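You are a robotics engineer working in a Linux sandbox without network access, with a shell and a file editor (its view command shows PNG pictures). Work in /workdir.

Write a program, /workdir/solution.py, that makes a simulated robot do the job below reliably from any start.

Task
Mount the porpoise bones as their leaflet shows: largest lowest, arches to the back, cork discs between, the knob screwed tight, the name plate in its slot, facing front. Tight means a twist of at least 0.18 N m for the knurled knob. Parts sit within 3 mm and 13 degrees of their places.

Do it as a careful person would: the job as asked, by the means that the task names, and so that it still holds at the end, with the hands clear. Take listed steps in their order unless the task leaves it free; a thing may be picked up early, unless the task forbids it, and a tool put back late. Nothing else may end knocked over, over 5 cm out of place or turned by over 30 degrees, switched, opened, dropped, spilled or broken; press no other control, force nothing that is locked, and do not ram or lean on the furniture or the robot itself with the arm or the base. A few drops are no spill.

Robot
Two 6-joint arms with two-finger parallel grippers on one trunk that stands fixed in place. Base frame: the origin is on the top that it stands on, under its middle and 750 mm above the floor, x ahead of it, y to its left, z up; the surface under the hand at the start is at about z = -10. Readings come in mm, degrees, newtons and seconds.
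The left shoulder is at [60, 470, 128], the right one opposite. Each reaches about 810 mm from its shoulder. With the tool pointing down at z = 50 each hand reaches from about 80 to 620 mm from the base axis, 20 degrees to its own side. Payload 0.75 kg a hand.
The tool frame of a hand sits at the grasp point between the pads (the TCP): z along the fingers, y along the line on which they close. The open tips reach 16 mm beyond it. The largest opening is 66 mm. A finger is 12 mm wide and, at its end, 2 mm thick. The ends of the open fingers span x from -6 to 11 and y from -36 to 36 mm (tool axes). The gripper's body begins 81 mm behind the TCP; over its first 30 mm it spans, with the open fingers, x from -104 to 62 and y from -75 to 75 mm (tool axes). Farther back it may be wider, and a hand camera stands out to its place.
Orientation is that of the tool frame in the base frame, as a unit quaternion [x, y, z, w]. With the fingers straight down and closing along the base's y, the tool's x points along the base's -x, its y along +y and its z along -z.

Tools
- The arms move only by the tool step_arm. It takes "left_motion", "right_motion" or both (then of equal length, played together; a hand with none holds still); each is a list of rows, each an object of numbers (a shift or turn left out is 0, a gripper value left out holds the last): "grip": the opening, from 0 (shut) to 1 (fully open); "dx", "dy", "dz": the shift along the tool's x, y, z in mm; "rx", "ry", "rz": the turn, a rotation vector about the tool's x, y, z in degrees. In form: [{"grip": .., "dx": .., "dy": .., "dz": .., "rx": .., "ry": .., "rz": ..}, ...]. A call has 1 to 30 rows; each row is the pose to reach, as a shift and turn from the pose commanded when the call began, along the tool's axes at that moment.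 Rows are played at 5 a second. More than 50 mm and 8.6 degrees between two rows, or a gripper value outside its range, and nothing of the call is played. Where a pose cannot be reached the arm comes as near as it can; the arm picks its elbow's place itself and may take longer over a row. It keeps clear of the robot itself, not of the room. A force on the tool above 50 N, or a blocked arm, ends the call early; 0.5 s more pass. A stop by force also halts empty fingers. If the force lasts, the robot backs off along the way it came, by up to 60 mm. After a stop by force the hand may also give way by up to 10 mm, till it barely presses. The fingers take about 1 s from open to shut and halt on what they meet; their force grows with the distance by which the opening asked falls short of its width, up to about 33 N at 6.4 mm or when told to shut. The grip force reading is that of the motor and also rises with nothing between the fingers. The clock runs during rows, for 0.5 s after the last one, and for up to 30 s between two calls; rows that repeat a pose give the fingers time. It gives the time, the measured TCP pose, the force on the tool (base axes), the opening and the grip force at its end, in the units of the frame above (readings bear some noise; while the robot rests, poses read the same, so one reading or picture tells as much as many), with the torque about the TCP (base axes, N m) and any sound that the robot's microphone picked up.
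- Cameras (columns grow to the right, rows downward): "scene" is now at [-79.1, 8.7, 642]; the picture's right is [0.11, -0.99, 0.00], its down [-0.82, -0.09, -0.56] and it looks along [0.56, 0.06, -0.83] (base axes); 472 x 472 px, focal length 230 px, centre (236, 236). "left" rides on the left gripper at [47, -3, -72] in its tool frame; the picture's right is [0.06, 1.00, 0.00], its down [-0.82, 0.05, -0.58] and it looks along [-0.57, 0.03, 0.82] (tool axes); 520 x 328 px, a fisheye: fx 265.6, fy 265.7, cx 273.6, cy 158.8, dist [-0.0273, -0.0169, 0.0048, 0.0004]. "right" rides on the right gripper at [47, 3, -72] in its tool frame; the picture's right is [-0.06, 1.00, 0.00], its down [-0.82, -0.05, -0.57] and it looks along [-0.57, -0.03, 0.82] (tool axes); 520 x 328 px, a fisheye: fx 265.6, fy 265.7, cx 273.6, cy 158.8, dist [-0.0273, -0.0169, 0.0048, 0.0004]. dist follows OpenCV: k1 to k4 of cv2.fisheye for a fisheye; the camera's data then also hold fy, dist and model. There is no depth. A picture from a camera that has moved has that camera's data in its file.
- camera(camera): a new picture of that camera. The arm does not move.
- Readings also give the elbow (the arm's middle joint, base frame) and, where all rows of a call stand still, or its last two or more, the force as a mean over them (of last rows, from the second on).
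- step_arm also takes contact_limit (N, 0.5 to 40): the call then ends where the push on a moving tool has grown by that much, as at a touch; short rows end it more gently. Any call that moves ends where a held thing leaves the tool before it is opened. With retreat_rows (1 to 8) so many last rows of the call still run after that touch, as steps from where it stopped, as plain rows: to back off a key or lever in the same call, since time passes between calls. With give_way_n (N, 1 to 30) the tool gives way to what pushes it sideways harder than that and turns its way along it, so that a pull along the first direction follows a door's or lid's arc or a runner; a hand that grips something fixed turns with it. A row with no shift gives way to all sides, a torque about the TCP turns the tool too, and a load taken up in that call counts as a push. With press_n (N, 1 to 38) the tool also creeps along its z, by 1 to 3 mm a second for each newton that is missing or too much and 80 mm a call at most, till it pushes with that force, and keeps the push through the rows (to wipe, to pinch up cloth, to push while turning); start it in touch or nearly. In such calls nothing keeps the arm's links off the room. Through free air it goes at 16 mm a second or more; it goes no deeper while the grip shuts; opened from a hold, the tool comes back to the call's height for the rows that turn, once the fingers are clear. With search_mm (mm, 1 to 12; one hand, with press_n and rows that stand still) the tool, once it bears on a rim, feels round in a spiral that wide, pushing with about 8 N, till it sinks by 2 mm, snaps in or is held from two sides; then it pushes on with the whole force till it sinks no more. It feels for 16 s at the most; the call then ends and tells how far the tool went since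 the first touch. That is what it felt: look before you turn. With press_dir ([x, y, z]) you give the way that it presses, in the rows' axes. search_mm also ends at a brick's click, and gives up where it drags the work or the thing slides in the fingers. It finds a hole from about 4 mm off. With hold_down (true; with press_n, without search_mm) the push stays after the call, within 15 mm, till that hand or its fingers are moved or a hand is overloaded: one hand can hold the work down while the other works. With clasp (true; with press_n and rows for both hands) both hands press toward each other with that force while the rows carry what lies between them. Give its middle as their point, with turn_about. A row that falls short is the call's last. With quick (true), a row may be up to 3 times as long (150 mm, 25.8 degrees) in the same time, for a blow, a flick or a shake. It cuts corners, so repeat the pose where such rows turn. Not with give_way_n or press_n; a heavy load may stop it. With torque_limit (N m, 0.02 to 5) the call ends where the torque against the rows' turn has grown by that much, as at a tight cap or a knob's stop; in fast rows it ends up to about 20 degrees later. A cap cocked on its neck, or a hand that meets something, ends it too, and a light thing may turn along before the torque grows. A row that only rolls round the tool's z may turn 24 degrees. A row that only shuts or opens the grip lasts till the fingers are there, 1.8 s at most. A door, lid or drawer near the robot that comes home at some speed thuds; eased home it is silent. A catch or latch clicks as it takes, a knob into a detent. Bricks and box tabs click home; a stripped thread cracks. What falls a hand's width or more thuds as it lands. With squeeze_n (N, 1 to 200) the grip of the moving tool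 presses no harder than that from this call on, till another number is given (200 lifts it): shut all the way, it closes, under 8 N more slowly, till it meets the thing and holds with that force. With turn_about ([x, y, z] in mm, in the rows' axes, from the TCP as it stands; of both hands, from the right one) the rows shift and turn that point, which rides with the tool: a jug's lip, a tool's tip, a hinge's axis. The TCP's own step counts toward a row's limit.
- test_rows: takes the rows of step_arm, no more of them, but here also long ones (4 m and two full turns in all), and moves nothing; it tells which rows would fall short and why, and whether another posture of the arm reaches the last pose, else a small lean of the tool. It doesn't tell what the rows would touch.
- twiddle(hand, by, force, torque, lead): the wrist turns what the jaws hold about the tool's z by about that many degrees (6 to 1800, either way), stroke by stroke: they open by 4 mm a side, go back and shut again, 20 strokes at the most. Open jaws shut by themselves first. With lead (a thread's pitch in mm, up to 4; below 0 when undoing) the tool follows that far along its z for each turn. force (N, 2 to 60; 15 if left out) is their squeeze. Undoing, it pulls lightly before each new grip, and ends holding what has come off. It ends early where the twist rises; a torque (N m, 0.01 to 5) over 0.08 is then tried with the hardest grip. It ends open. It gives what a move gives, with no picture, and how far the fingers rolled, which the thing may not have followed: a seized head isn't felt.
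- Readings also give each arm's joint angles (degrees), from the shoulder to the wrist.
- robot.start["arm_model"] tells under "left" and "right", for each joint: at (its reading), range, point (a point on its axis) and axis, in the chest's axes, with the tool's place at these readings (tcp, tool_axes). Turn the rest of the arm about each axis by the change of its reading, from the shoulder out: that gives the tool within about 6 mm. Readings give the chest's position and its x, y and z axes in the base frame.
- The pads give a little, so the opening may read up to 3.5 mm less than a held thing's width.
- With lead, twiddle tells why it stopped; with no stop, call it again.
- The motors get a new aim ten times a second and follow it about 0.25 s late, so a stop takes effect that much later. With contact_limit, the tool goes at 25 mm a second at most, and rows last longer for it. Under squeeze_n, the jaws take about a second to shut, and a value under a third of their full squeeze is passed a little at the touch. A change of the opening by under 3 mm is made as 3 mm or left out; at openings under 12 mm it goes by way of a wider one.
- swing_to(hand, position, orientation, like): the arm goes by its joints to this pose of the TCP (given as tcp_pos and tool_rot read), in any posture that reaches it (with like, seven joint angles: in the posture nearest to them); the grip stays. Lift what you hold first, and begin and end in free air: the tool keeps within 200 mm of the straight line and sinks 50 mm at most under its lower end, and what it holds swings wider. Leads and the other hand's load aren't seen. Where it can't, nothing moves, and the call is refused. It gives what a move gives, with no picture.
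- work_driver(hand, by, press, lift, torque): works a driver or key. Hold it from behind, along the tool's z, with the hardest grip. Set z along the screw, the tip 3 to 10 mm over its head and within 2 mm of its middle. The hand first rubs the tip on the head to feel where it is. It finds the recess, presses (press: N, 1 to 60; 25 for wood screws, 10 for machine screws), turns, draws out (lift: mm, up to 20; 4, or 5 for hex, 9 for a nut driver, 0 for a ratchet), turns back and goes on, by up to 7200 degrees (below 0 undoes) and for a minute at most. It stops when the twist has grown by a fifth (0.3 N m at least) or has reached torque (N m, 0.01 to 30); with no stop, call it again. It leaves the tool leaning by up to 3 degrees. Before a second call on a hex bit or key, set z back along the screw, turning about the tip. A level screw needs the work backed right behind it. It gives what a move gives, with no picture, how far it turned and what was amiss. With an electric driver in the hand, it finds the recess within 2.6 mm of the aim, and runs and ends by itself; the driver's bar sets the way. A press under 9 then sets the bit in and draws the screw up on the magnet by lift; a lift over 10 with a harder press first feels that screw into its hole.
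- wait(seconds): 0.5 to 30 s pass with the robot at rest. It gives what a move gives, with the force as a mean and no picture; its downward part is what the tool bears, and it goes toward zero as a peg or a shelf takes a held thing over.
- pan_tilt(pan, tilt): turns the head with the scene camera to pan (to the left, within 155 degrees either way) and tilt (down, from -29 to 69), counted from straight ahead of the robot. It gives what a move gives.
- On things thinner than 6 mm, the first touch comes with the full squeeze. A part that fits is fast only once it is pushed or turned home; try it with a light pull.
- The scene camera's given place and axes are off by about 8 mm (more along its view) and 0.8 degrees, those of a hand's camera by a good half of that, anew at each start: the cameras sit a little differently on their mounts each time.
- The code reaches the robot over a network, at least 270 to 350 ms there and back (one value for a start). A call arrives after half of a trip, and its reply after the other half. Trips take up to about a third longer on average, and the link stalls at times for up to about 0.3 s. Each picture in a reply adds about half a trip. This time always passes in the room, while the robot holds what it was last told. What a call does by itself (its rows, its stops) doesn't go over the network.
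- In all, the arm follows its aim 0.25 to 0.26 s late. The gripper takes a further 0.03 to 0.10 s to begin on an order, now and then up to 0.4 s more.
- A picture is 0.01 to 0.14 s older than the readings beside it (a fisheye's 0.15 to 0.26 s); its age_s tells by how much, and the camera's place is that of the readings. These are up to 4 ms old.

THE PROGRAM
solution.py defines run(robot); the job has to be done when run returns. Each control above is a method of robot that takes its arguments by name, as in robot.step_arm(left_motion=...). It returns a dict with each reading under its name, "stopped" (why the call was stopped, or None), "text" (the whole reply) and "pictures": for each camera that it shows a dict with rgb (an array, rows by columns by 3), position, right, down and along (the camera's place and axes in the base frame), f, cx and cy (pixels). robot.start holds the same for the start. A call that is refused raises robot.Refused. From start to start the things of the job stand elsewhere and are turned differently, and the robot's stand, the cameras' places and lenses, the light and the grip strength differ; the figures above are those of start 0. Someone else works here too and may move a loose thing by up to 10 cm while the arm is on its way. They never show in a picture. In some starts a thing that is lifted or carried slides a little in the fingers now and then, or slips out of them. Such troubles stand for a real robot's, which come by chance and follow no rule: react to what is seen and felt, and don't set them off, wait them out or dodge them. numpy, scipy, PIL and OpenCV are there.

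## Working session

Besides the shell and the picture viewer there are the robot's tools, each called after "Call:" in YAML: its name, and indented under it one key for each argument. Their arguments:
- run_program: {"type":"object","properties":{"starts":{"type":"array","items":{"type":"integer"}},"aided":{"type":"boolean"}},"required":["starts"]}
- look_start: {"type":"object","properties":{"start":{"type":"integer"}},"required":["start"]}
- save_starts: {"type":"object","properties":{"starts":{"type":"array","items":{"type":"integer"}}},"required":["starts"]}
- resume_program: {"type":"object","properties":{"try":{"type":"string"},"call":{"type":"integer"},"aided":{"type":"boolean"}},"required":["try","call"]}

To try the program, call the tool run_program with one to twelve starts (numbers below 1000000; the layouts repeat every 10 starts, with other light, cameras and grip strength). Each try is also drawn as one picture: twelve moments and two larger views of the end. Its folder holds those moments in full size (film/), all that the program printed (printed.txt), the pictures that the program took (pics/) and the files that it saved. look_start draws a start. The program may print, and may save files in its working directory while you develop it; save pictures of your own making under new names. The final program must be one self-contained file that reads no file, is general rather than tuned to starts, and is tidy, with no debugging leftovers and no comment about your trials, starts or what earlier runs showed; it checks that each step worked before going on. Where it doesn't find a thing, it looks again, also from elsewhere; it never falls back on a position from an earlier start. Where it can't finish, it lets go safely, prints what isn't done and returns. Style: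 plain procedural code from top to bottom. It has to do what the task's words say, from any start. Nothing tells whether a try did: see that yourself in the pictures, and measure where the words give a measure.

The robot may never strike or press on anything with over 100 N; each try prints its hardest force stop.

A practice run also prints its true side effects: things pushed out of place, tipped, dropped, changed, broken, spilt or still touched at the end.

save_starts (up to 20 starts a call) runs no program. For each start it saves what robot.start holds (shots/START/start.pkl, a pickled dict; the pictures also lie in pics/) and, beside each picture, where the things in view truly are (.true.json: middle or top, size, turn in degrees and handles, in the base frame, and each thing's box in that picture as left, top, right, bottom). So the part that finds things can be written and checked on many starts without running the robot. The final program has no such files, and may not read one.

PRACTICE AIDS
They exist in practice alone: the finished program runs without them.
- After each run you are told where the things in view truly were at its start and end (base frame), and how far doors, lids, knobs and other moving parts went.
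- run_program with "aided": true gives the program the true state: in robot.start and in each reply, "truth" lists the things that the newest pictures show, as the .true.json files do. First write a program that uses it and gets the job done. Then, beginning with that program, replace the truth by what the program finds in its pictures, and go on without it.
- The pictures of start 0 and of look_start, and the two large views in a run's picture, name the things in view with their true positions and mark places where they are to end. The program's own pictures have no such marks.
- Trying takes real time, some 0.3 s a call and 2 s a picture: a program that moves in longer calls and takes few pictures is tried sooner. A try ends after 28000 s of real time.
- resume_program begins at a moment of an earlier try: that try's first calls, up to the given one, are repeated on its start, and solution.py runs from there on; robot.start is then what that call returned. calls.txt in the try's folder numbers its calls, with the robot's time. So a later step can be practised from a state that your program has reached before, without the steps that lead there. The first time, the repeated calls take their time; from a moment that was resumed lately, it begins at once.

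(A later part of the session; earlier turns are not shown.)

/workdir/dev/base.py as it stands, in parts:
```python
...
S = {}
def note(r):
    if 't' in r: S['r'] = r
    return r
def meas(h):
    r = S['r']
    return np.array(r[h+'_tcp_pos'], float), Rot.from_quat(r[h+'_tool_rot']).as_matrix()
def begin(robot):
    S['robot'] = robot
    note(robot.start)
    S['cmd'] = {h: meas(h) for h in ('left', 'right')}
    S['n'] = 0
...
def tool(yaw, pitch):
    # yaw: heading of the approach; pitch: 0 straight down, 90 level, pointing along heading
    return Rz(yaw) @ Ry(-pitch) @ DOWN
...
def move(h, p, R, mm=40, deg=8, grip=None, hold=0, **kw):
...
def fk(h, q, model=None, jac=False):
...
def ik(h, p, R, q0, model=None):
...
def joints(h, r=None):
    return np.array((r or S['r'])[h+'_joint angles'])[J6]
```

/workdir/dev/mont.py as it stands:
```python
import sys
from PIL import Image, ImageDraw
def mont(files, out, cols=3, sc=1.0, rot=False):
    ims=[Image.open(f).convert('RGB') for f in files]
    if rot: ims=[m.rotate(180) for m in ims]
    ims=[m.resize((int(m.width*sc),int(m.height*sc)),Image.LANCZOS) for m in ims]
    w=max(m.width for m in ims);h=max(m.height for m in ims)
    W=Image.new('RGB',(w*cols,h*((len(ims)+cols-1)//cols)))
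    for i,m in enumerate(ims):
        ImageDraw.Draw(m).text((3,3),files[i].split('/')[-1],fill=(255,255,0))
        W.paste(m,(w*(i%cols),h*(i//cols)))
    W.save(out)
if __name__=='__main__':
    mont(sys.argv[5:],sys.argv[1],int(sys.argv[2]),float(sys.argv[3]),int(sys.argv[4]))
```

View /workdir/v/a.png

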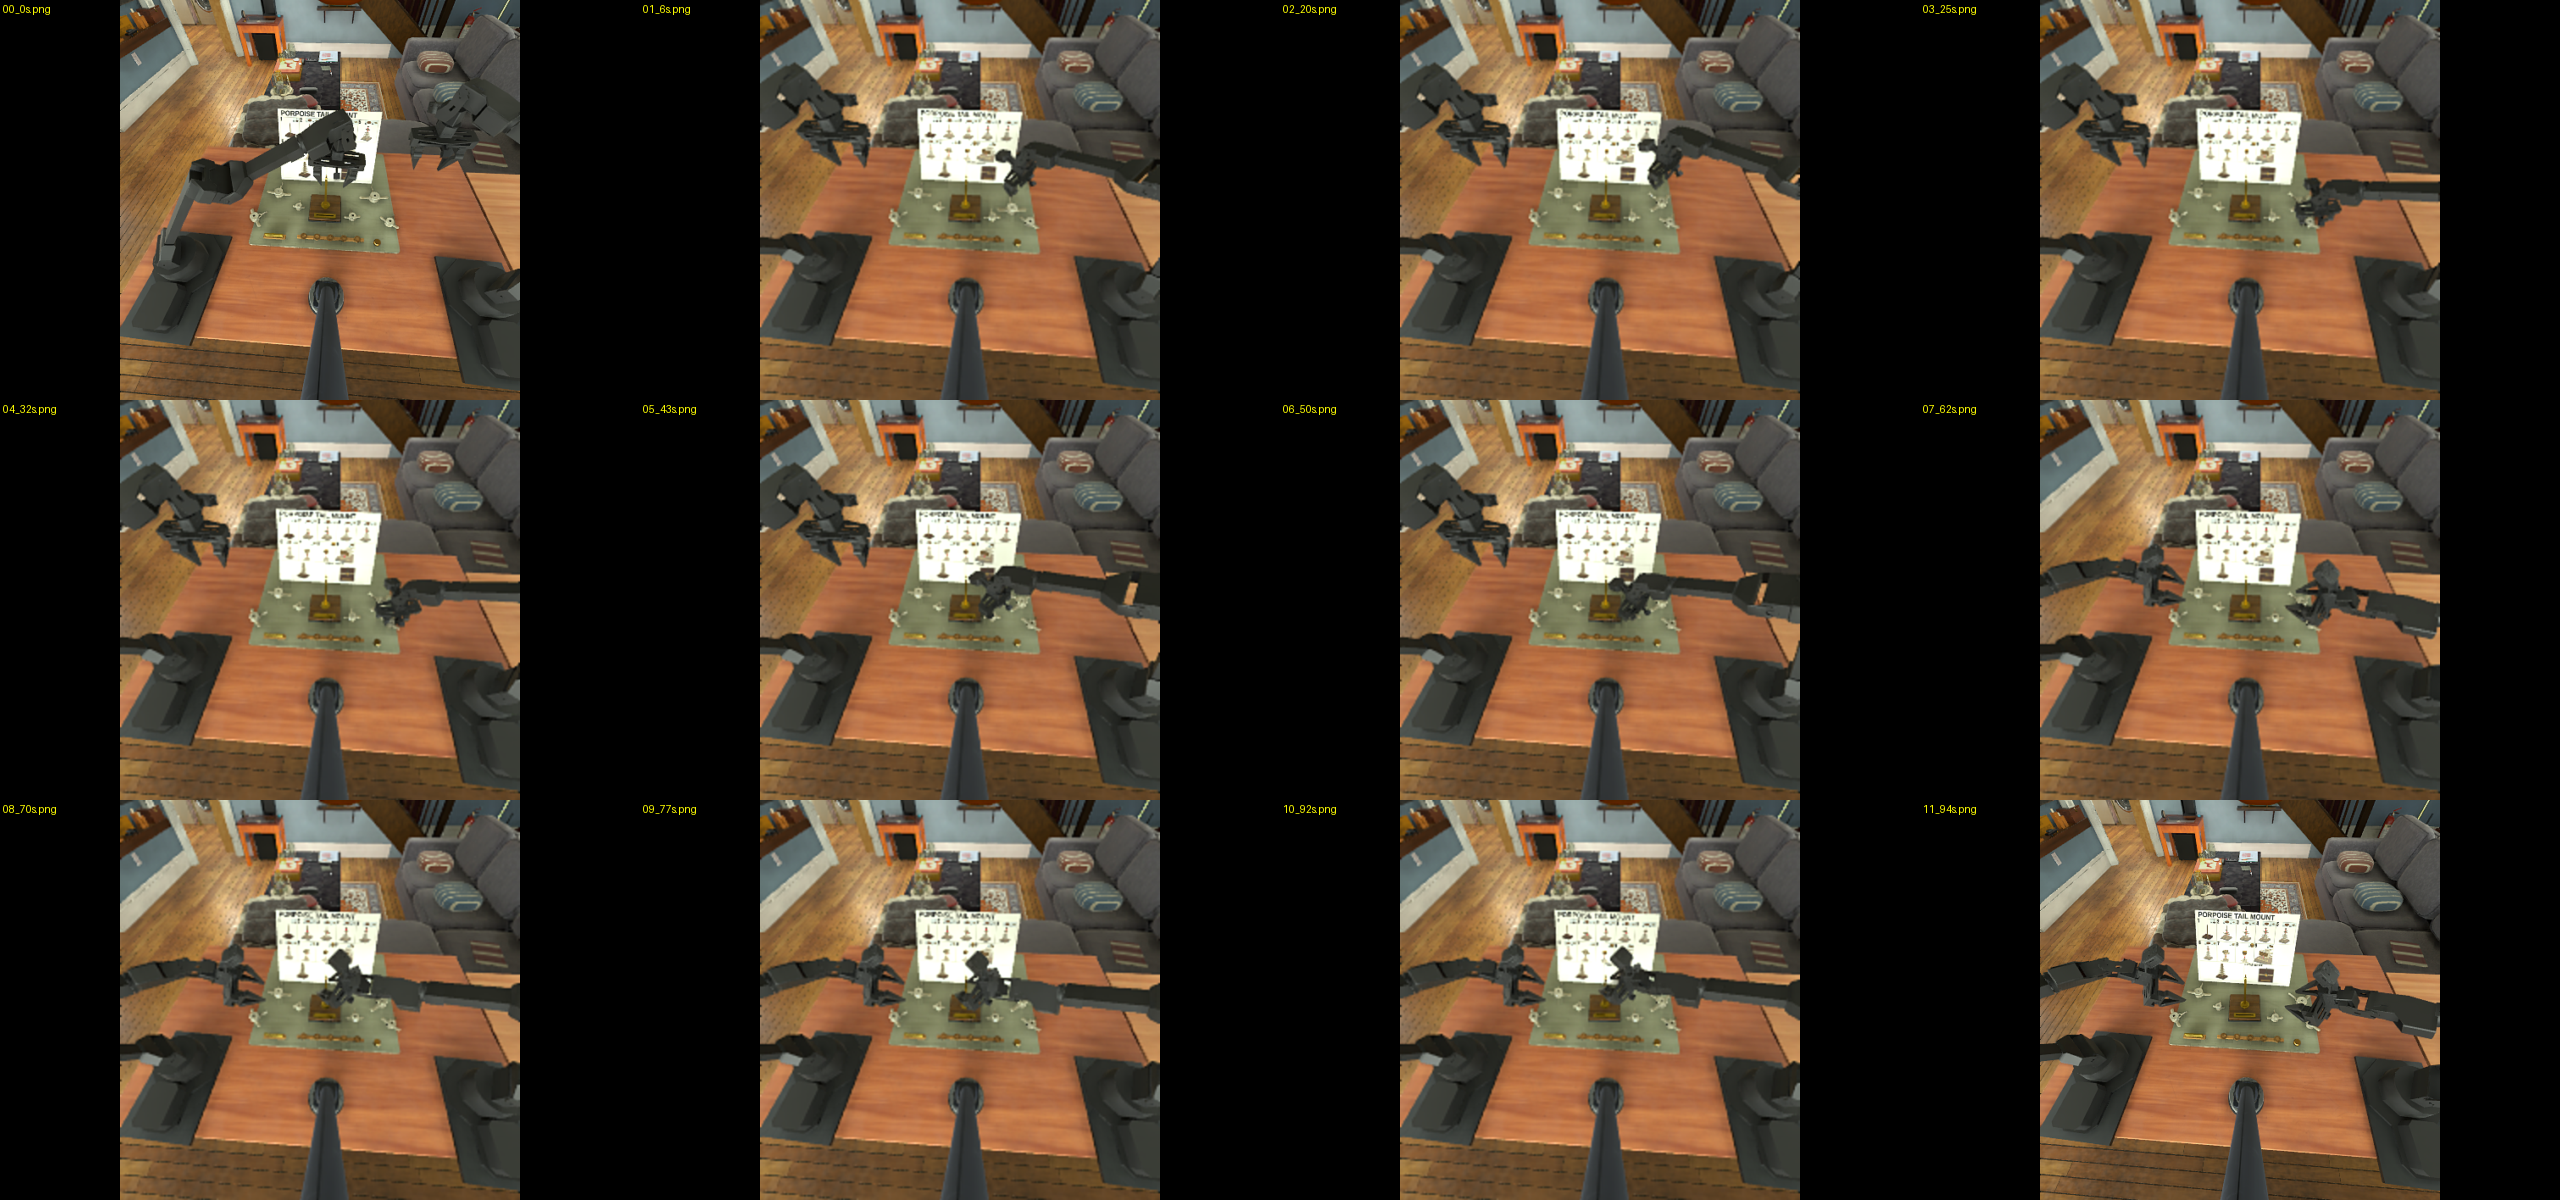

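Call:
save_starts:
  starts: [10,11,12,13,14,15,16,17,18,19,20,21,22,23,24,25,26,27,28,29]

```text
shots/10: start.pkl, pics/000_scene.true.json, pics/000_right.true.json, pics/000_left.true.json
shots/11: start.pkl, pics/000_scene.true.json, pics/000_right.true.json, pics/000_left.true.json
shots/12: start.pkl, pics/000_scene.true.json, pics/000_right.true.json, pics/000_left.true.json
shots/13: start.pkl, pics/000_scene.true.json, pics/000_right.true.json, pics/000_left.true.json
shots/14: start.pkl, pics/000_scene.true.json, pics/000_right.true.json, pics/000_left.true.json
shots/15: start.pkl, pics/000_scene.true.json, pics/000_right.true.json, pics/000_left.true.json
shots/16: start.pkl, pics/000_scene.true.json, pics/000_right.true.json, pics/000_left.true.json
shots/17: start.pkl, pics/000_scene.true.json, pics/000_right.true.json, pics/000_left.true.json
shots/18: start.pkl, pics/000_scene.true.json, pics/000_right.true.json, pics/000_left.true.json
shots/19: start.pkl, pics/000_scene.true.json, pics/000_right.true.json, pics/000_left.true.json
shots/20: start.pkl, pics/000_scene.true.json, pics/000_right.true.json, pics/000_left.true.json
shots/21: start.pkl, pics/000_scene.true.json, pics/000_right.true.json, pics/000_left.true.json
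shots/22: start.pkl, pics/000_scene.true.json, pics/000_right.true.json, pics/000_left.true.json
shots/23: start.pkl, pics/000_scene.true.json, pics/000_right.true.json, pics/000_left.true.json
shots/24: start.pkl, pics/000_scene.true.json, pics/000_right.true.json, pics/000_left.true.json
shots/25: start.pkl, pics/000_scene.true.json, pics/000_right.true.json, pics/000_left.true.json
shots/26: start.pkl, pics/000_scene.true.json, pics/000_right.true.json, pics/000_left.true.json
shots/27: start.pkl, pics/000_scene.true.json, pics/000_right.true.json, pics/000_left.true.json
shots/28: start.pkl, pics/000_scene.true.json, pics/000_right.true.json, pics/000_left.true.json
shots/29: start.pkl, pics/000_scene.true.json, pics/000_right.true.json, pics/000_left.true.json
```

```bash
cd /workdir; python3 -c "
import json,pickle,glob
import numpy as np
from scipy.spatial.transform import Rotation as Rot
for l in range(10):
  for i in (l,l+10,l+20):
    d=pickle.load(open(f'shots/{i}/start.pkl','rb'))
    T={}
    for c in ('scene','left','right'):
        for th in json.load(open(f'shots/{i}/pics/000_{c}.true.json'))['things']: T[th['name']]=th
    f=lambda n: (str([int(v) for v in T[n]['centre']])+str(int(T[n]['yaw']))+'/'+str(T[n]['tilt'])).replace(' ','') if n in T else '-'
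    R=Rot.from_quat(d['left_tool_rot']).as_matrix(); m=R.T@(d['pictures']['left']['position']-d['left_tcp_pos'])
    print(i,T['largest vertebra']['size'][0],*[f(n) for n in ('bone display stand','largest vertebra','second largest vertebra','third largest vertebra','third smallest vertebra','second smallest vertebra','smallest vertebra','knurled knob','name plate')],d['pictures']['scene']['f'],m.round(1))
"
python3 dev/mont.py v/a.png 4 0.9 0 shots/{1,2,3,5,6,7,10,11}/pics/000_left.png shots/{1,2,3,5,6,7,10,11}/pics/000_right.png
```

```text
0 120.0 [320,31,95]-88/0 [414,-162,8]-84/0 [395,231,8]-94/0 [261,284,7]-144/0 [293,-224,7]-123/0 [302,-75,6]-81/0 [325,137,6]-93/0 [193,-164,6]-33/0 [182,205,9]-88/0 229.8 [ 48.   -2.3 -71.9]
10 120.0 [320,31,95]-88/0 [414,-162,8]-84/0 [395,231,8]-94/0 [261,284,7]-144/0 [293,-224,7]-123/0 [302,-75,6]-81/0 [325,137,6]-93/0 [193,-164,6]-33/0 [182,205,9]-88/0 223.5 [ 48.3  -2.1 -72. ]
20 120.0 [320,31,95]-88/0 [414,-162,8]-84/0 [395,231,8]-94/0 [261,284,7]-144/0 [293,-224,7]-123/0 [302,-75,6]-81/0 [325,137,6]-93/0 [193,-164,6]-33/0 [182,205,9]-88/0 222.5 [ 48.3  -1.9 -72.1]
1 122.0 - [329,-262,14]-90/0 [354,138,13]-100/0 [239,195,13]125/0 [105,-340,9]141/12 [225,-161,12]-87/0 [178,62,11]177/0 [114,-249,12]-94/0 [136,135,15]-94/0 185.3 [ 48.2  -1.9 -72. ]
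11 122.0 [256,-56,102]-94/0 [329,-262,14]-90/0 [354,138,13]-100/0 [239,195,13]125/0 [105,-340,9]141/12 [225,-161,12]-87/0 [178,62,11]177/0 [114,-249,12]-94/0 [136,135,15]-94/0 191.4 [ 48.3  -2.  -72. ]
21 122.0 - [329,-262,14]-90/0 [354,138,13]-100/0 [239,195,13]125/0 [105,-340,9]141/12 [225,-161,12]-87/0 [178,62,11]177/0 [114,-249,12]-94/0 [136,135,15]-94/0 233.3 [ 48.3  -2.4 -72.1]
2 118.0 [391,-34,99]-89/0 [477,-180,14]-88/0 [435,196,13]91/0 [325,194,12]97/0 [328,-313,12]176/0 [316,-180,12]-109/0 [397,70,11]-94/0 [243,-224,12]24/0 [258,139,15]-89/0 215.2 [ 48.2  -1.9 -72. ]
12 118.0 [391,-34,99]-89/0 [477,-180,14]-88/0 [435,196,13]91/0 [325,194,12]97/0 [328,-313,12]176/0 [316,-180,12]-109/0 [397,70,11]-94/0 [243,-224,12]24/0 [258,139,15]-89/0 215.6 [ 48.1  -2.1 -71.9]
22 118.0 [391,-34,99]-89/0 [477,-180,14]-88/0 [435,196,13]91/0 [325,194,12]97/0 [328,-313,12]176/0 [316,-180,12]-109/0 [397,70,11]-94/0 [243,-224,12]24/0 [258,139,15]-89/0 231.8 [ 48.4  -2.  -71.9]
3 116.0 [281,-50,95]-89/0 [363,-323,9]-92/10 [357,141,11]-95/0 [243,228,7]73/12 [199,-328,6]-5/4 [328,-204,10]99/0 [210,113,9]-105/0 [155,-260,10]-76/0 [152,121,13]-89/0 216.2 [ 48.2  -2.  -72.2]
13 116.0 [281,-50,95]-89/0 [363,-324,9]-92/10 [357,141,11]-95/0 [243,228,7]73/12 [199,-328,6]-5/4 [328,-204,10]99/0 [210,113,9]-105/0 [155,-260,10]-76/0 [152,121,13]-89/0 206.7 [ 48.2  -1.8 -71.8]
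23 116.0 - [363,-324,9]-92/10 [357,141,11]-95/0 [243,228,7]73/12 [199,-327,6]-5/4 [328,-204,10]99/0 [210,113,9]-105/0 [155,-260,10]-76/0 [152,121,13]-89/0 201.7 [ 48.3  -2.3 -72. ]
4 127.0 [352,-60,108]-94/0 [462,-371,15]-162/0 [454,142,15]-100/0 [323,154,14]-89/0 [308,-343,14]92/0 [405,-228,13]58/0 [308,56,13]-100/0 [212,-232,13]15/0 [226,138,17]-94/0 202.0 [ 48.4  -2.  -71.9]
14 127.0 [352,-60,108]-94/0 [462,-371,15]-162/0 [454,142,15]-100/0 [323,154,14]-89/0 [308,-342,14]92/0 [405,-227,13]58/0 [308,56,13]-100/0 [213,-232,13]15/0 [226,139,17]-94/0 214.0 [ 48.   -1.7 -71.8]
24 127.0 [352,-60,108]-94/0 [462,-371,15]-162/0 [454,142,15]-100/0 [323,154,14]-89/0 [308,-343,14]92/0 [405,-228,13]58/0 [308,56,13]-100/0 [212,-232,13]15/0 [226,138,17]-94/0 234.6 [ 48.   -2.2 -72. ]
5 125.0 - [371,-222,10]-79/0 [300,135,10]-94/0 [272,271,5]-62/14 [249,-280,9]126/0 [248,-141,8]-76/0 [365,-56,8]-170/0 [153,-250,8]-83/0 [101,138,11]-83/0 233.7 [ 47.6  -2.3 -70.8]
15 125.0 - [371,-222,10]-79/0 [300,135,10]-94/0 [272,271,5]-62/14 [249,-280,9]126/0 [248,-141,8]-76/0 [364,-56,8]-170/0 [153,-250,8]-83/0 [101,138,11]-83/0 214.3 [ 47.9  -2.2 -72. ]
25 125.0 - [371,-222,10]-79/0 [300,135,10]-94/0 [272,271,5]-62/14 [249,-280,9]126/0 [248,-141,8]-76/0 [364,-56,8]-170/0 [153,-250,8]-83/0 [101,138,11]-83/0 193.2 [ 48.1  -2.3 -72.1]
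6 130.0 [317,-95,107]-92/0 [401,-309,12]-88/0 [434,168,12]1/0 [296,192,11]-83/0 [275,-354,11]24/0 [289,-209,10]-85/0 [177,184,9]32/0 [171,-279,10]165/0 [181,103,14]-92/0 211.4 [ 48.   -2.1 -72. ]
16 130.0 - [404,-311,12]-88/0 [434,168,12]1/0 [296,192,11]-83/0 [275,-354,11]24/0 [289,-209,10]-85/0 [177,184,9]32/0 [171,-279,10]165/0 [181,103,13]-92/0 189.9 [ 48.   -2.  -71.9]
26 130.0 [317,-95,107]-92/0 [403,-311,12]-88/0 [434,168,12]1/0 [296,192,11]-83/0 [275,-354,11]24/0 [289,-209,10]-85/0 [177,184,9]32/0 [171,-279,10]165/0 [181,103,14]-92/0 239.6 [ 48.   -2.1 -72.1]
7 117.0 - [346,-219,17]-87/0 [349,165,16]-97/0 [123,263,12]1/8 [208,-287,15]-128/0 [241,-128,15]-84/0 [216,109,14]19/0 [120,-211,15]-56/0 [140,152,18]-91/0 238.5 [ 48.   -2.5 -72.1]
17 117.0 - [346,-219,17]-87/0 [349,165,16]-97/0 [123,263,12]1/8 [208,-287,15]-128/0 [241,-128,15]-84/0 [216,109,14]19/0 [120,-211,15]-56/0 [140,152,18]-91/0 203.4 [ 48.2  -2.3 -72.1]
27 117.0 - [346,-219,17]-87/0 [349,165,16]-97/0 [123,263,12]1/8 [208,-287,15]-128/0 [241,-128,15]-84/0 [216,109,14]19/0 [120,-211,15]-56/0 [140,152,18]-91/0 224.6 [ 48.1  -2.3 -72. ]
8 133.0 [338,-100,112]-94/0 [417,-325,15]-90/0 [447,111,15]-100/0 [329,126,14]-171/0 [284,-379,14]-107/0 [305,-214,13]-87/0 [357,17,13]-99/0 [183,-288,13]40/0 [209,109,17]-94/0 176.0 [ 47.9  -2.4 -72. ]
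18 133.0 [339,-100,112]-94/0 [417,-325,15]-90/0 [447,111,15]-100/0 [329,126,14]-171/0 [284,-379,14]-106/0 [305,-214,13]-87/0 [357,17,13]-99/0 [183,-288,13]40/0 [209,110,17]-94/0 244.3 [ 48.1  -1.9 -71.9]
28 133.0 [339,-100,112]-94/0 [417,-325,15]-90/0 [447,111,15]-100/0 [329,126,14]-171/0 [284,-379,14]-106/0 [305,-214,13]-87/0 [357,17,13]-99/0 [183,-288,13]40/0 [209,110,17]-94/0 178.8 [ 48.3  -2.1 -71.9]
9 133.0 [336,-38,106]-83/0 [455,-243,10]-79/0 [403,188,10]-89/0 [267,176,9]-78/0 [344,-263,8]22/0 [325,-156,8]-76/0 [333,79,7]-88/0 [223,-271,8]-83/0 [171,142,12]-83/0 192.6 [ 48.2  -2.1 -72.3]
19 133.0 - [455,-243,10]-79/0 [403,188,10]-89/0 [267,176,9]-78/0 [344,-263,8]22/0 [325,-156,8]-76/0 [333,79,7]-88/0 [223,-271,8]-83/0 [171,142,12]-83/0 217.7 [ 48.1  -1.8 -71.9]
29 133.0 [336,-38,106]-83/0 [455,-243,10]-79/0 [403,188,10]-89/0 [267,176,9]-78/0 [344,-263,8]22/0 [325,-156,8]-76/0 [333,79,7]-88/0 [223,-271,8]-83/0 [171,142,12]-83/0 228.7 [ 48.3  -2.4 -72. ]
```

View /workdir/v/a.png

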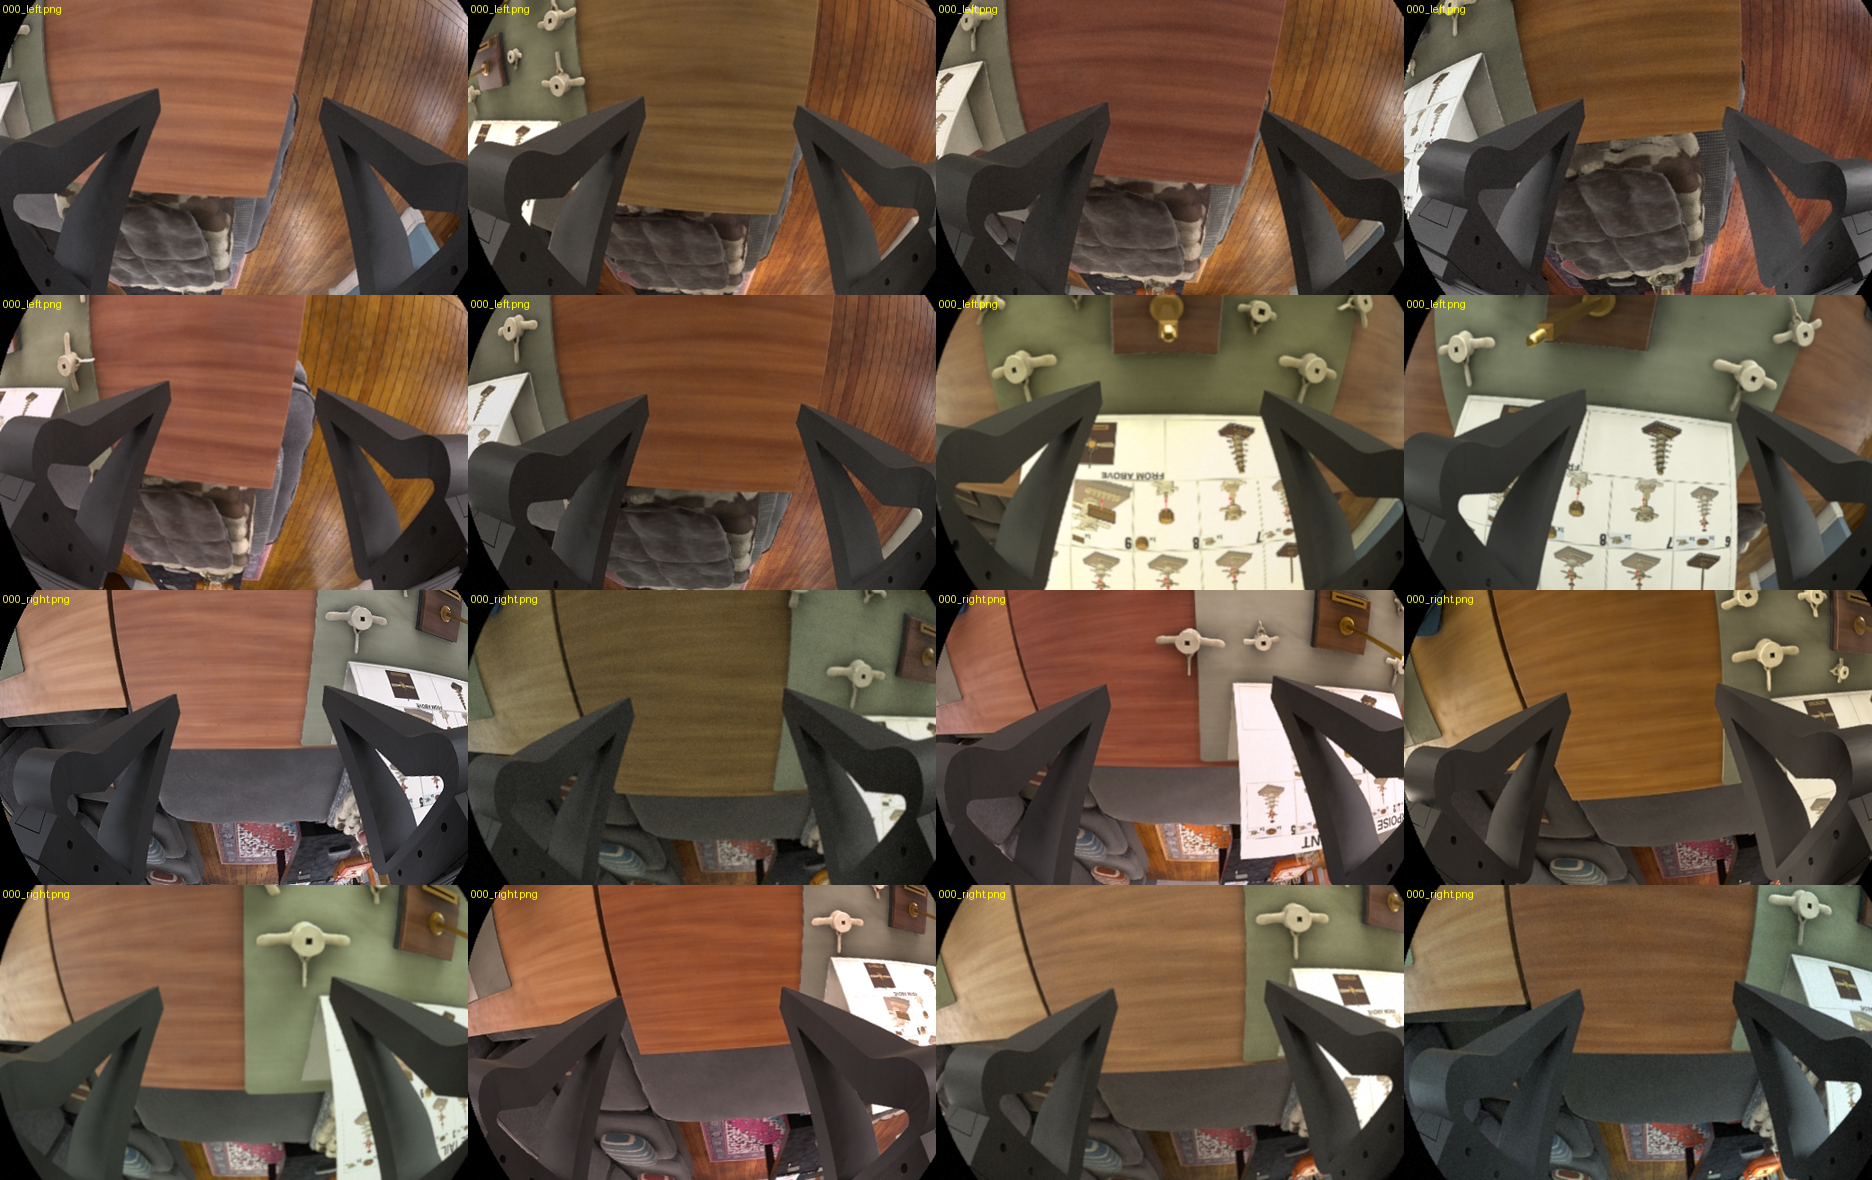

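```bash
cd /workdir && cat > dev/e5.py <<'EOF'
np.set_printoptions(precision=2,suppress=True,linewidth=200)
def qmeas(h):
    return ik(h, *meas(h), joints(h))[0]
def jmove(h, qa, qb, n, hold=0):
    p0, R0 = S['cmd'][h]; rows = []
    for i in range(1, n+1):
        p, R = fk(h, qa+(qb-qa)*i/n)
        rows.append(dict(zip(('dx','dy','dz','rx','ry','rz'), map(float, np.r_[R0.T@(p-p0), Rot.from_matrix(R0.T@R).as_rotvec(degrees=True)]))))
    r = note(S['robot'].step_arm(**{h+'_motion': rows+rows[-1:]*hold})); S['cmd'][h] = (p, R)
    return qb-qmeas(h)
def run(robot):
    begin(robot)
    p, R = meas('left'); move('left', p+[0, 0, 60], R)
    move('left', [250, 330, 300], tool(0, 0))
    h = 'right'
    p = np.array([250., -150, 260]); R = tool(45, 35)
    move(h, p, R, hold=2)
    t = S['r']['t']
    r = note(robot.swing_to(hand=h, position=list(p), orientation=list(Rot.from_matrix(R).as_quat()), like=S['r'][h+'_joint angles']))
    print('swing', r['t']-t, r['stopped'], meas(h)[0]-p, r['text'][-300:])
    q = ik(h, p, R, joints(h))[0]
    print('lag', q-qmeas(h))
    for name, step, n, hold in (('fast', 1.5, 1, 0), ('fast hold', 1.5, 1, 4), ('mid', 1.5, 5, 0), ('slow', 1.5, 20, 0), ('small', 0.3, 1, 0), ('smallslow', 0.3, 6, 0), ('tiny', 0.1, 1, 0)):
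        for sg in (1, -1):
            L = []
            m = 4 if step > 1 else 10
            if step < 1:
                q2 = q+sg*1.5; jmove(h, q, q2, 5); q = q2
            for k in range(m):
                q2 = q+sg*step; L.append(jmove(h, q, q2, n, hold)); q = q2
            print(name, sg, 'mean', np.mean(L, 0), 'std', np.std(L, 0))
            if step < 0.2: print(np.array(L))
    print('zero', np.array([jmove(h, q, q, 3) for i in range(4)]))
    # decaying dither
    rng = np.random.default_rng(0); L = []
    for k in range(10):
        q2 = q+rng.uniform(-1, 1, 6); p0, R0 = S['cmd'][h]; rows = []
        for i, a in enumerate([1.2, -1.0, .85, -.7, .6, -.5, .42, -.35, .28, -.2, .1, 0]):
            p, R = fk(h, q2+a*np.array([.7, 1, 1, .5, .5, .6]))
            rows += [dict(zip(('dx','dy','dz','rx','ry','rz'), map(float, np.r_[R0.T@(p-p0), Rot.from_matrix(R0.T@R).as_rotvec(degrees=True)])))]*2
        note(robot.step_arm(right_motion=rows)); S['cmd'][h] = (p, R); q = q2; L.append(q-qmeas(h))
    print('dither', np.mean(L, 0), np.std(L, 0))
    # out of reach
    p, R = S['cmd'][h]
    move(h, [250, -150, 330], tool(45, 35))
    r = move(h, [250, -150, 600], tool(45, 35)); print(r['text'][-600:])
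    r = move(h, [250, -150, 450], tool(45, 35)); print(r['text'][-300:])
    print(robot.test_rows(right_motion=[dict(dz=-300)]))
EOF
cat dev/base.py dev/e5.py > solution.py
```

```text
(no output)
```

Call:
run_program:
  starts: [0,13]

```text
start 0: the program ran to its end; ended at 248 s after 120 calls; force stops 0; side effects: none; picture: runs/008_start0/film.png
truly, at the start (base frame, mm): largest vertebra middle [414.0, -162.0, 8.0], turned -84.0 degrees; cork disc middle [192.0, 98.0, 7.0], turned -88.0 degrees; second largest vertebra middle [395.0, 231.0, 8.0], turned -94.0 degrees; cork disc middle [193.0, 50.0, 7.0], turned -88.0 degrees; third largest vertebra middle [261.0, 284.0, 7.0], turned -144.0 degrees; cork disc middle [195.0, 2.0, 7.0], turned -88.0 degrees; third smallest vertebra middle [293.0, -224.0, 7.0], turned -123.0 degrees; cork disc middle [197.0, -47.0, 7.0], turned -88.0 degrees; second smallest vertebra middle [302.0, -75.0, 6.0], turned -81.0 degrees; cork disc middle [199.0, -95.0, 7.0], turned -88.0 degrees; smallest vertebra middle [325.0, 137.0, 6.0], turned -93.0 degrees; name plate middle [182.0, 205.0, 9.0], turned -88.0 degrees; knurled knob middle [193.0, -164.0, 6.0], turned -33.0 degrees; bone display stand middle [320.0, 31.0, 95.0], turned -88.0 degrees; tail bone project board middle [407.0, 35.0, -3.0], turned -88.0 degrees; tail bone leaflet middle [555.0, 43.0, 122.0], turned -88.0 degrees
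truly, at the end (base frame, mm): largest vertebra middle [414.0, -162.0, 8.0], turned -84.0 degrees; cork disc middle [192.0, 98.0, 7.0], turned -88.0 degrees; second largest vertebra middle [395.0, 231.0, 8.0], turned -94.0 degrees; cork disc middle [193.0, 50.0, 7.0], turned -88.0 degrees; third largest vertebra middle [261.0, 284.0, 7.0], turned -144.0 degrees; cork disc middle [195.0, 2.0, 7.0], turned -88.0 degrees; third smallest vertebra middle [293.0, -224.0, 7.0], turned -123.0 degrees; cork disc middle [197.0, -47.0, 7.0], turned -88.0 degrees; second smallest vertebra middle [302.0, -75.0, 6.0], turned -81.0 degrees; cork disc middle [199.0, -95.0, 7.0], turned -88.0 degrees; smallest vertebra middle [325.0, 137.0, 6.0], turned -93.0 degrees; name plate middle [182.0, 205.0, 9.0], turned -88.0 degrees; knurled knob middle [193.0, -164.0, 6.0], turned -33.0 degrees; bone display stand middle [320.0, 31.0, 95.0], turned -88.0 degrees; tail bone project board middle [407.0, 35.0, -3.0], turned -88.0 degrees
 0.    0.1  -0.33  0.02]
 [ 0.07 -0.25  0.09  0.29 -0.27 -0.18]
 [ 0.26 -0.14 -0.16  0.06 -0.03  0.17]
 [ 0.17 -0.05 -0.16  0.36 -0.13 -0.12]]
tiny -1 mean [-0.22 -1.11 -0.94 -0.32 -0.31  0.03] std [0.09 0.08 0.17 0.15 0.12 0.18]
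[[-0.1  -0.91 -1.14 -0.19 -0.28  0.17]
 [-0.23 -1.06 -0.99 -0.28 -0.23  0.09]
 [-0.13 -1.1  -0.99 -0.47 -0.3   0.11]
 [-0.32 -1.15 -1.06 -0.38 -0.26 -0.26]
 [-0.43 -1.08 -1.24 -0.03 -0.02 -0.35]
 [-0.22 -1.18 -0.79 -0.28 -0.35 -0.  ]
 [-0.2  -1.23 -0.81 -0.45 -0.37  0.09]
 [-0.13 -1.16 -0.79 -0.58 -0.45  0.24]
 [-0.19 -1.09 -0.91 -0.19 -0.36  0.16]
 [-0.26 -1.13 -0.69 -0.31 -0.48  0.09]]
zero [[-0.26 -1.13 -0.69 -0.31 -0.48  0.09]
 [-0.26 -1.13 -0.69 -0.31 -0.48  0.09]
 [-0.26 -1.13 -0.69 -0.31 -0.48  0.09]
 [-0.26 -1.13 -0.69 -0.31 -0.48  0.09]]
dither [-0.1  -0.49 -0.53 -0.15 -0.37 -0.03] [0.16 0.13 0.16 0.16 0.12 0.24]
move right [ 250 -150  330] err [ -1.   -0.6 -11.3] rot [-1.1  0.8  0.3] F [-1.1, -1.5, -1.2] w 66.0 None [] t 243.4
move right [ 250 -150  600] err [  2.    1.1 -94.4] rot [-0.8  0.6 -0.3] F [-1.4, -1.8, -1.2] w 66.0 None [] t 245.4
148.9, 505.6]
right_tool_rot: [-0.364, 0.884, 0.11, 0.271]
right_wrist_force: [-1.4, -1.8, -1.2]
right_torque: [0.04, 0.04, -0.01]
right_gripper_width: 66.0
right_finger_force: 0.0
right_joint angles: [65.1, 12.6, 0.0, 16.1, -13.0, 118.5, 10.8]
right_elbow: [112.0, -358.0, 407.9]
right hand out of reach, approached as far as the arm can: row 5 (row 5: the arm is stretched; short by 13.0 mm and 0.0 degrees)
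right joints allow a turn about the tool's z of: [160.0, -180.0]
chest position: [0.1, 0.0, 128.2]
chest axes: [[1.0, 0.0, 0.0], [0.0, 1.0, 0.0], [0.0, 0.0, 1.0]]
head pan, tilt: [6.1, 55.7]
move right [ 250 -150  450] err [  1.1   1.  -93.6] rot [-1.3  0.7  0.1] F [1.7, 1.9, 2.1] w 66.0 None [] t 247.4
force: 0.1
right_joint angles: [65.3, -14.6, 0.0, 87.3, -11.8, 75.8, 19.8]
right_elbow: [52.2, -486.9, 433.0]
right joints allow a turn about the tool's z of: [150.0, -190.0]
chest position: [0.1, 0.0, 128.2]
chest axes: [[1.0, 0.0, 0.0], [0.0, 1.0, 0.0], [0.0, 0.0, 1.0]]
head pan, tilt: [6.1, 55.7]
{'stopped': None, 'text': 'right hand would fall short: row 1 (row 1: joint 5 at its end (1 is at the shoulder); short by 72.0 mm and 0.0 degrees; no clear posture reaches the last pose from here)', 'right hand would fall short': 'row 1 (row 1: joint 5 at its end (1 is at the shoulder); short by 72.0 mm and 0.0 degrees; no clear posture reaches the last pose from here)', 'pictures': {}}

start 13: the program ran to its end; ended at 247 s after 120 calls; force stops 0; side effects: none; picture: runs/008_start13/film.png
truly, at the start (base frame, mm): largest vertebra middle [363.0, -324.0, 9.0], turned -92.0 degrees; cork disc middle [158.0, 18.0, 10.0], turned -89.0 degrees; second largest vertebra middle [357.0, 141.0, 11.0], turned -95.0 degrees; cork disc middle [159.0, -29.0, 10.0], turned -89.0 degrees; third largest vertebra middle [243.0, 228.0, 7.0], turned 73.0 degrees; cork disc middle [160.0, -75.0, 10.0], turned -89.0 degrees; third smallest vertebra middle [199.0, -328.0, 6.0], turned -5.0 degrees; cork disc middle [161.0, -122.0, 10.0], turned -89.0 degrees; second smallest vertebra middle [328.0, -204.0, 10.0], turned 99.0 degrees; cork disc middle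 [162.0, -169.0, 10.0], turned -89.0 degrees; smallest vertebra middle [210.0, 113.0, 9.0], turned -105.0 degrees; name plate middle [152.0, 121.0, 13.0], turned -89.0 degrees; knurled knob middle [155.0, -260.0, 10.0], turned -76.0 degrees; bone display stand middle [281.0, -50.0, 95.0], turned -89.0 degrees; tail bone project board middle [365.0, -48.0, 1.0], turned -89.0 degrees; tail bone leaflet middle [508.0, -44.0, 127.0], turned -89.0 degrees
truly, at the end (base frame, mm): largest vertebra middle [363.0, -324.0, 9.0], turned -92.0 degrees; cork disc middle [158.0, 18.0, 10.0], turned -89.0 degrees; second largest vertebra middle [357.0, 141.0, 11.0], turned -95.0 degrees; cork disc middle [159.0, -29.0, 10.0], turned -89.0 degrees; third largest vertebra middle [243.0, 228.0, 7.0], turned 73.0 degrees; cork disc middle [160.0, -75.0, 10.0], turned -89.0 degrees; third smallest vertebra middle [199.0, -328.0, 6.0], turned -5.0 degrees; cork disc middle [161.0, -122.0, 10.0], turned -89.0 degrees; second smallest vertebra middle [328.0, -204.0, 10.0], turned 99.0 degrees; cork disc middle [162.0, -169.0, 10.0], turned -89.0 degrees; smallest vertebra middle [210.0, 113.0, 9.0], turned -105.0 degrees; name plate middle [152.0, 121.0, 13.0], turned -89.0 degrees; knurled knob middle [155.0, -260.0, 10.0], turned -76.0 degrees; bone display stand middle [281.0, -50.0, 95.0], turned -89.0 degrees; tail bone leaflet middle [508.0, -44.0, 127.0], turned -89.0 degrees; tail bone project board middle [365.0, -48.0, 1.0], turned -89.0 degrees
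.17 -0.03  0.11 -0.31 -0.06]
 [ 0.23 -0.1  -0.1   0.03 -0.18  0.05]
 [ 0.24 -0.06 -0.19 -0.02 -0.    0.19]
 [ 0.15 -0.28 -0.05  0.17 -0.35 -0.1 ]]
tiny -1 mean [-0.2  -1.07 -0.8  -0.41 -0.31  0.06] std [0.08 0.07 0.07 0.15 0.14 0.15]
[[-0.28 -1.07 -0.86 -0.32 -0.37 -0.21]
 [-0.23 -1.09 -0.9  -0.38 -0.21  0.12]
 [-0.35 -1.18 -0.72 -0.28 -0.45 -0.12]
 [-0.1  -0.95 -0.75 -0.49 -0.1   0.24]
 [-0.06 -1.02 -0.86 -0.66 -0.19  0.3 ]
 [-0.24 -1.13 -0.84 -0.55 -0.42  0.08]
 [-0.26 -1.07 -0.75 -0.07 -0.42 -0.02]
 [-0.18 -1.13 -0.76 -0.37 -0.37  0.13]
 [-0.12 -0.95 -0.89 -0.44 -0.1   0.09]
 [-0.21 -1.13 -0.69 -0.49 -0.49  0.04]]
zero [[-0.21 -1.13 -0.69 -0.49 -0.49  0.04]
 [-0.21 -1.13 -0.69 -0.49 -0.49  0.04]
 [-0.21 -1.13 -0.69 -0.49 -0.49  0.04]
 [-0.21 -1.13 -0.69 -0.49 -0.49  0.04]]
dither [-0.04 -0.53 -0.5  -0.12 -0.32  0.01] [0.06 0.08 0.11 0.16 0.14 0.21]
move right [ 250 -150  330] err [-2.1 -1.2 -9.2] rot [-1.2  0.7 -0. ] F [-1.9, -2.0, -1.4] w 66.0 None [] t 242.4
move right [ 250 -150  600] err [  1.6   2.3 -95.4] rot [-0.9  0.7 -0.1] F [0.0, -1.2, -1.8] w 66.0 None [] t 244.4
-147.7, 504.6]
right_tool_rot: [-0.366, 0.884, 0.11, 0.27]
right_wrist_force: [0.0, -1.2, -1.8]
right_torque: [0.0, 0.02, -0.01]
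right_gripper_width: 66.0
right_finger_force: 0.1
right_joint angles: [65.3, 12.9, 0.0, 15.7, -13.0, 118.6, 10.7]
right_elbow: [112.1, -356.0, 406.9]
right hand out of reach, approached as far as the arm can: row 5 (row 5: the arm is stretched; short by 14.0 mm and 0.0 degrees)
right joints allow a turn about the tool's z of: [160.0, -180.0]
chest position: [-0.1, 0.1, 128.0]
chest axes: [[1.0, 0.0, 0.0], [0.0, 1.0, 0.0], [0.0, 0.0, 1.0]]
head pan, tilt: [-6.8, 55.5]
move right [ 250 -150  450] err [ -0.2   3.7 -97.1] rot [-1.5  0.7  0.4] F [0.8, 2.5, 1.3] w 66.0 None [] t 246.3
rce: 0.1
right_joint angles: [65.6, -14.4, 0.0, 87.7, -11.7, 75.4, 19.8]
right_elbow: [52.9, -485.0, 433.0]
right joints allow a turn about the tool's z of: [150.0, -190.0]
chest position: [-0.1, 0.1, 128.0]
chest axes: [[1.0, 0.0, 0.0], [0.0, 1.0, 0.0], [0.0, 0.0, 1.0]]
head pan, tilt: [-6.8, 55.5]
{'stopped': None, 'text': 'right hand would fall short: row 1 (row 1: joint 5 at its end (1 is at the shoulder); short by 72.0 mm and 0.0 degrees; no clear posture reaches the last pose from here)', 'right hand would fall short': 'row 1 (row 1: joint 5 at its end (1 is at the shoulder); short by 72.0 mm and 0.0 degrees; no clear posture reaches the last pose from here)', 'pictures': {}}
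```

```bash
cd /workdir; ls runs; cat runs/*7_start0/printed.txt | cut -c1-400; grep -E "mean|dither" runs/*_start13/printed.txt
```

```text
002_start1
003_start0
004_start0
005_start0
006_start0
008_start0
008_start13
fast 1 mean [ 0.12 -0.15 -0.12  0.21 -0.03  0.03] std [0.1  0.04 0.1  0.16 0.22 0.06]
fast -1 mean [-0.3  -1.15 -0.9  -0.22 -0.39 -0.27] std [0.1  0.06 0.1  0.13 0.14 0.16]
fast hold 1 mean [ 0.19 -0.24 -0.09 -0.03 -0.08  0.2 ] std [0.04 0.01 0.05 0.1  0.12 0.1 ]
fast hold -1 mean [-0.4  -1.07 -0.99 -0.05 -0.29 -0.5 ] std [0.07 0.05 0.06 0.18 0.07 0.2 ]
mid 1 mean [ 0.14 -0.2  -0.11  0.13  0.02 -0.08] std [0.04 0.02 0.07 0.14 0.12 0.12]
mid -1 mean [-0.26 -1.11 -0.98 -0.29 -0.28 -0.07] std [0.19 0.08 0.12 0.22 0.16 0.29]
slow 1 mean [ 0.15 -0.24 -0.2   0.   -0.1  -0.04] std [0.04 0.02 0.06 0.18 0.11 0.12]
slow -1 mean [-0.24 -1.16 -0.81 -0.38 -0.18 -0.09] std [0.06 0.09 0.1  0.09 0.18 0.21]
small 1 mean [ 0.21 -0.24 -0.05  0.05 -0.18 -0.06] std [0.09 0.09 0.14 0.11 0.19 0.13]
small -1 mean [-0.45 -1.2  -0.75 -0.06 -0.51 -0.47] std [0.06 0.08 0.13 0.11 0.12 0.14]
smallslow 1 mean [ 0.07 -0.23 -0.13  0.09 -0.19 -0.01] std [0.12 0.04 0.09 0.19 0.08 0.23]
smallslow -1 mean [-0.2  -1.11 -0.7  -0.38 -0.39  0.03] std [0.06 0.08 0.09 0.16 0.16 0.11]
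tiny 1 mean [ 0.15 -0.19 -0.09  0.09 -0.25 -0.02] std [0.1  0.08 0.06 0.1  0.11 0.17]
tiny -1 mean [-0.2  -1.07 -0.8  -0.41 -0.31  0.06] std [0.08 0.07 0.07 0.15 0.14 0.15]
dither [-0.04 -0.53 -0.5  -0.12 -0.32  0.01] [0.06 0.08 0.11 0.16 0.14 0.21]cat: 'runs/*7_start0/printed.txt': No such file or directory
```

```bash
cd /workdir; head -32 runs/008_start0/printed.txt | cut -c1-300; cat runs/008_start0/calls.txt | head -8
```

```text
move left [286.7   5.5 270.8] err [ -0.6   0.8 -35.5] rot [0.3 0.1 0.1] F [-0.6, 2.2, -0.1] w 66.0 None [] t 0.9
move left [250 330 300] err [  0.6   0.9 -32.4] rot [-0.7 -0.3  0. ] F [1.0, -0.4, 1.2] w 66.0 None [] t 3.8
move right [ 250. -150.  260.] err [ 1.   0.9 -2. ] rot [-0.5 -0.2 -0.2] F [1.5, 2.7, 0.1] w 66.0 None [] t 6.6
swing 1.0 None [-0.2  0.2 -4.5] que: [-0.01, 0.02, 0.05]
right_gripper_width: 66.0
right_finger_force: 0.0
right_joint angles: [65.7, -17.7, 0.0, 109.9, -14.5, 56.2, 25.5]
right_elbow: [46.0, -502.1, 432.0]
chest position: [0.1, 0.0, 128.2]
chest axes: [[1.0, 0.0, 0.0], [0.0, 1.0, 0.0], [0.0, 0.0, 1.0]]
head pan, tilt: [6.1, 55.7]
lag [-0.29 -0.47 -0.22  0.55 -0.17 -0.61]
fast 1 mean [ 0.46 -0.28 -0.19  0.09  0.29  0.41] std [0.25 0.22 0.32 0.27 0.19 0.37]
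fast -1 mean [-0.33 -0.87 -1.6  -0.13  0.13 -0.39] std [0.23 0.12 0.21 0.22 0.19 0.29]
fast hold 1 mean [ 0.45 -0.37 -0.03 -0.    0.02  0.42] std [0.18 0.29 0.26 0.16 0.14 0.31]
fast hold -1 mean [-0.06 -1.19 -0.79 -0.3  -0.29  0.03] std [0.08 0.17 0.16 0.17 0.25 0.17]
mid 1 mean [ 0.18 -0.22 -0.13  0.04  0.13  0.22] std [0.2  0.07 0.13 0.13 0.14 0.23]
mid -1 mean [-0.29 -1.21 -0.83 -0.18 -0.39 -0.34] std [0.13 0.29 0.25 0.19 0.26 0.29]
slow 1 mean [ 0.19 -0.31 -0.13  0.1  -0.06 -0.12] std [0.06 0.09 0.08 0.17 0.1  0.12]
slow -1 mean [-0.34 -1.05 -0.9  -0.08 -0.4  -0.25] std [0.04 0.08 0.13 0.1  0.1  0.1 ]
small 1 mean [ 0.21 -0.22 -0.12  0.08  0.05  0.08] std [0.2  0.1  0.15 0.18 0.15 0.28]
small -1 mean [-0.45 -1.19 -0.86 -0.11 -0.4  -0.45] std [0.12 0.15 0.12 0.19 0.16 0.28]
smallslow 1 mean [ 0.16 -0.26 -0.04  0.09 -0.21 -0.01] std [0.1  0.1  0.16 0.17 0.12 0.17]
smallslow -1 mean [-0.25 -1.09 -0.8  -0.36 -0.41  0.01] std [0.08 0.14 0.12 0.17 0.12 0.18]
tiny 1 mean [ 0.13 -0.26 -0.03  0.15 -0.23 -0.05] std [0.08 0.12 0.1  0.12 0.18 0.13]
[[ 0.13 -0.49  0.07  0.04 -0.53 -0.14]
 [ 0.24 -0.34  0.08  0.15 -0.4  -0.05]
 [ 0.15 -0.25  0.04  0.14 -0.18 -0.02]
 [ 0.17 -0.17 -0.13  0.23  0.12 -0.04]
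 [-0.05 -0.21 -0.02  0.17 -0.31 -0.25]
 [ 0.06 -0.35 -0.14 -0.06 -0.28  0.15]
 [ 0.1  -0.35  0.    0.1  -0.33  0.02]
1 0.9 s step_arm
2 3.8 s step_arm
3 6.6 s step_arm
4 7.6 s swing_to
5 8.7 s step_arm
6 9.7 s step_arm
7 10.9 s step_arm
8 12.0 s step_arm
```

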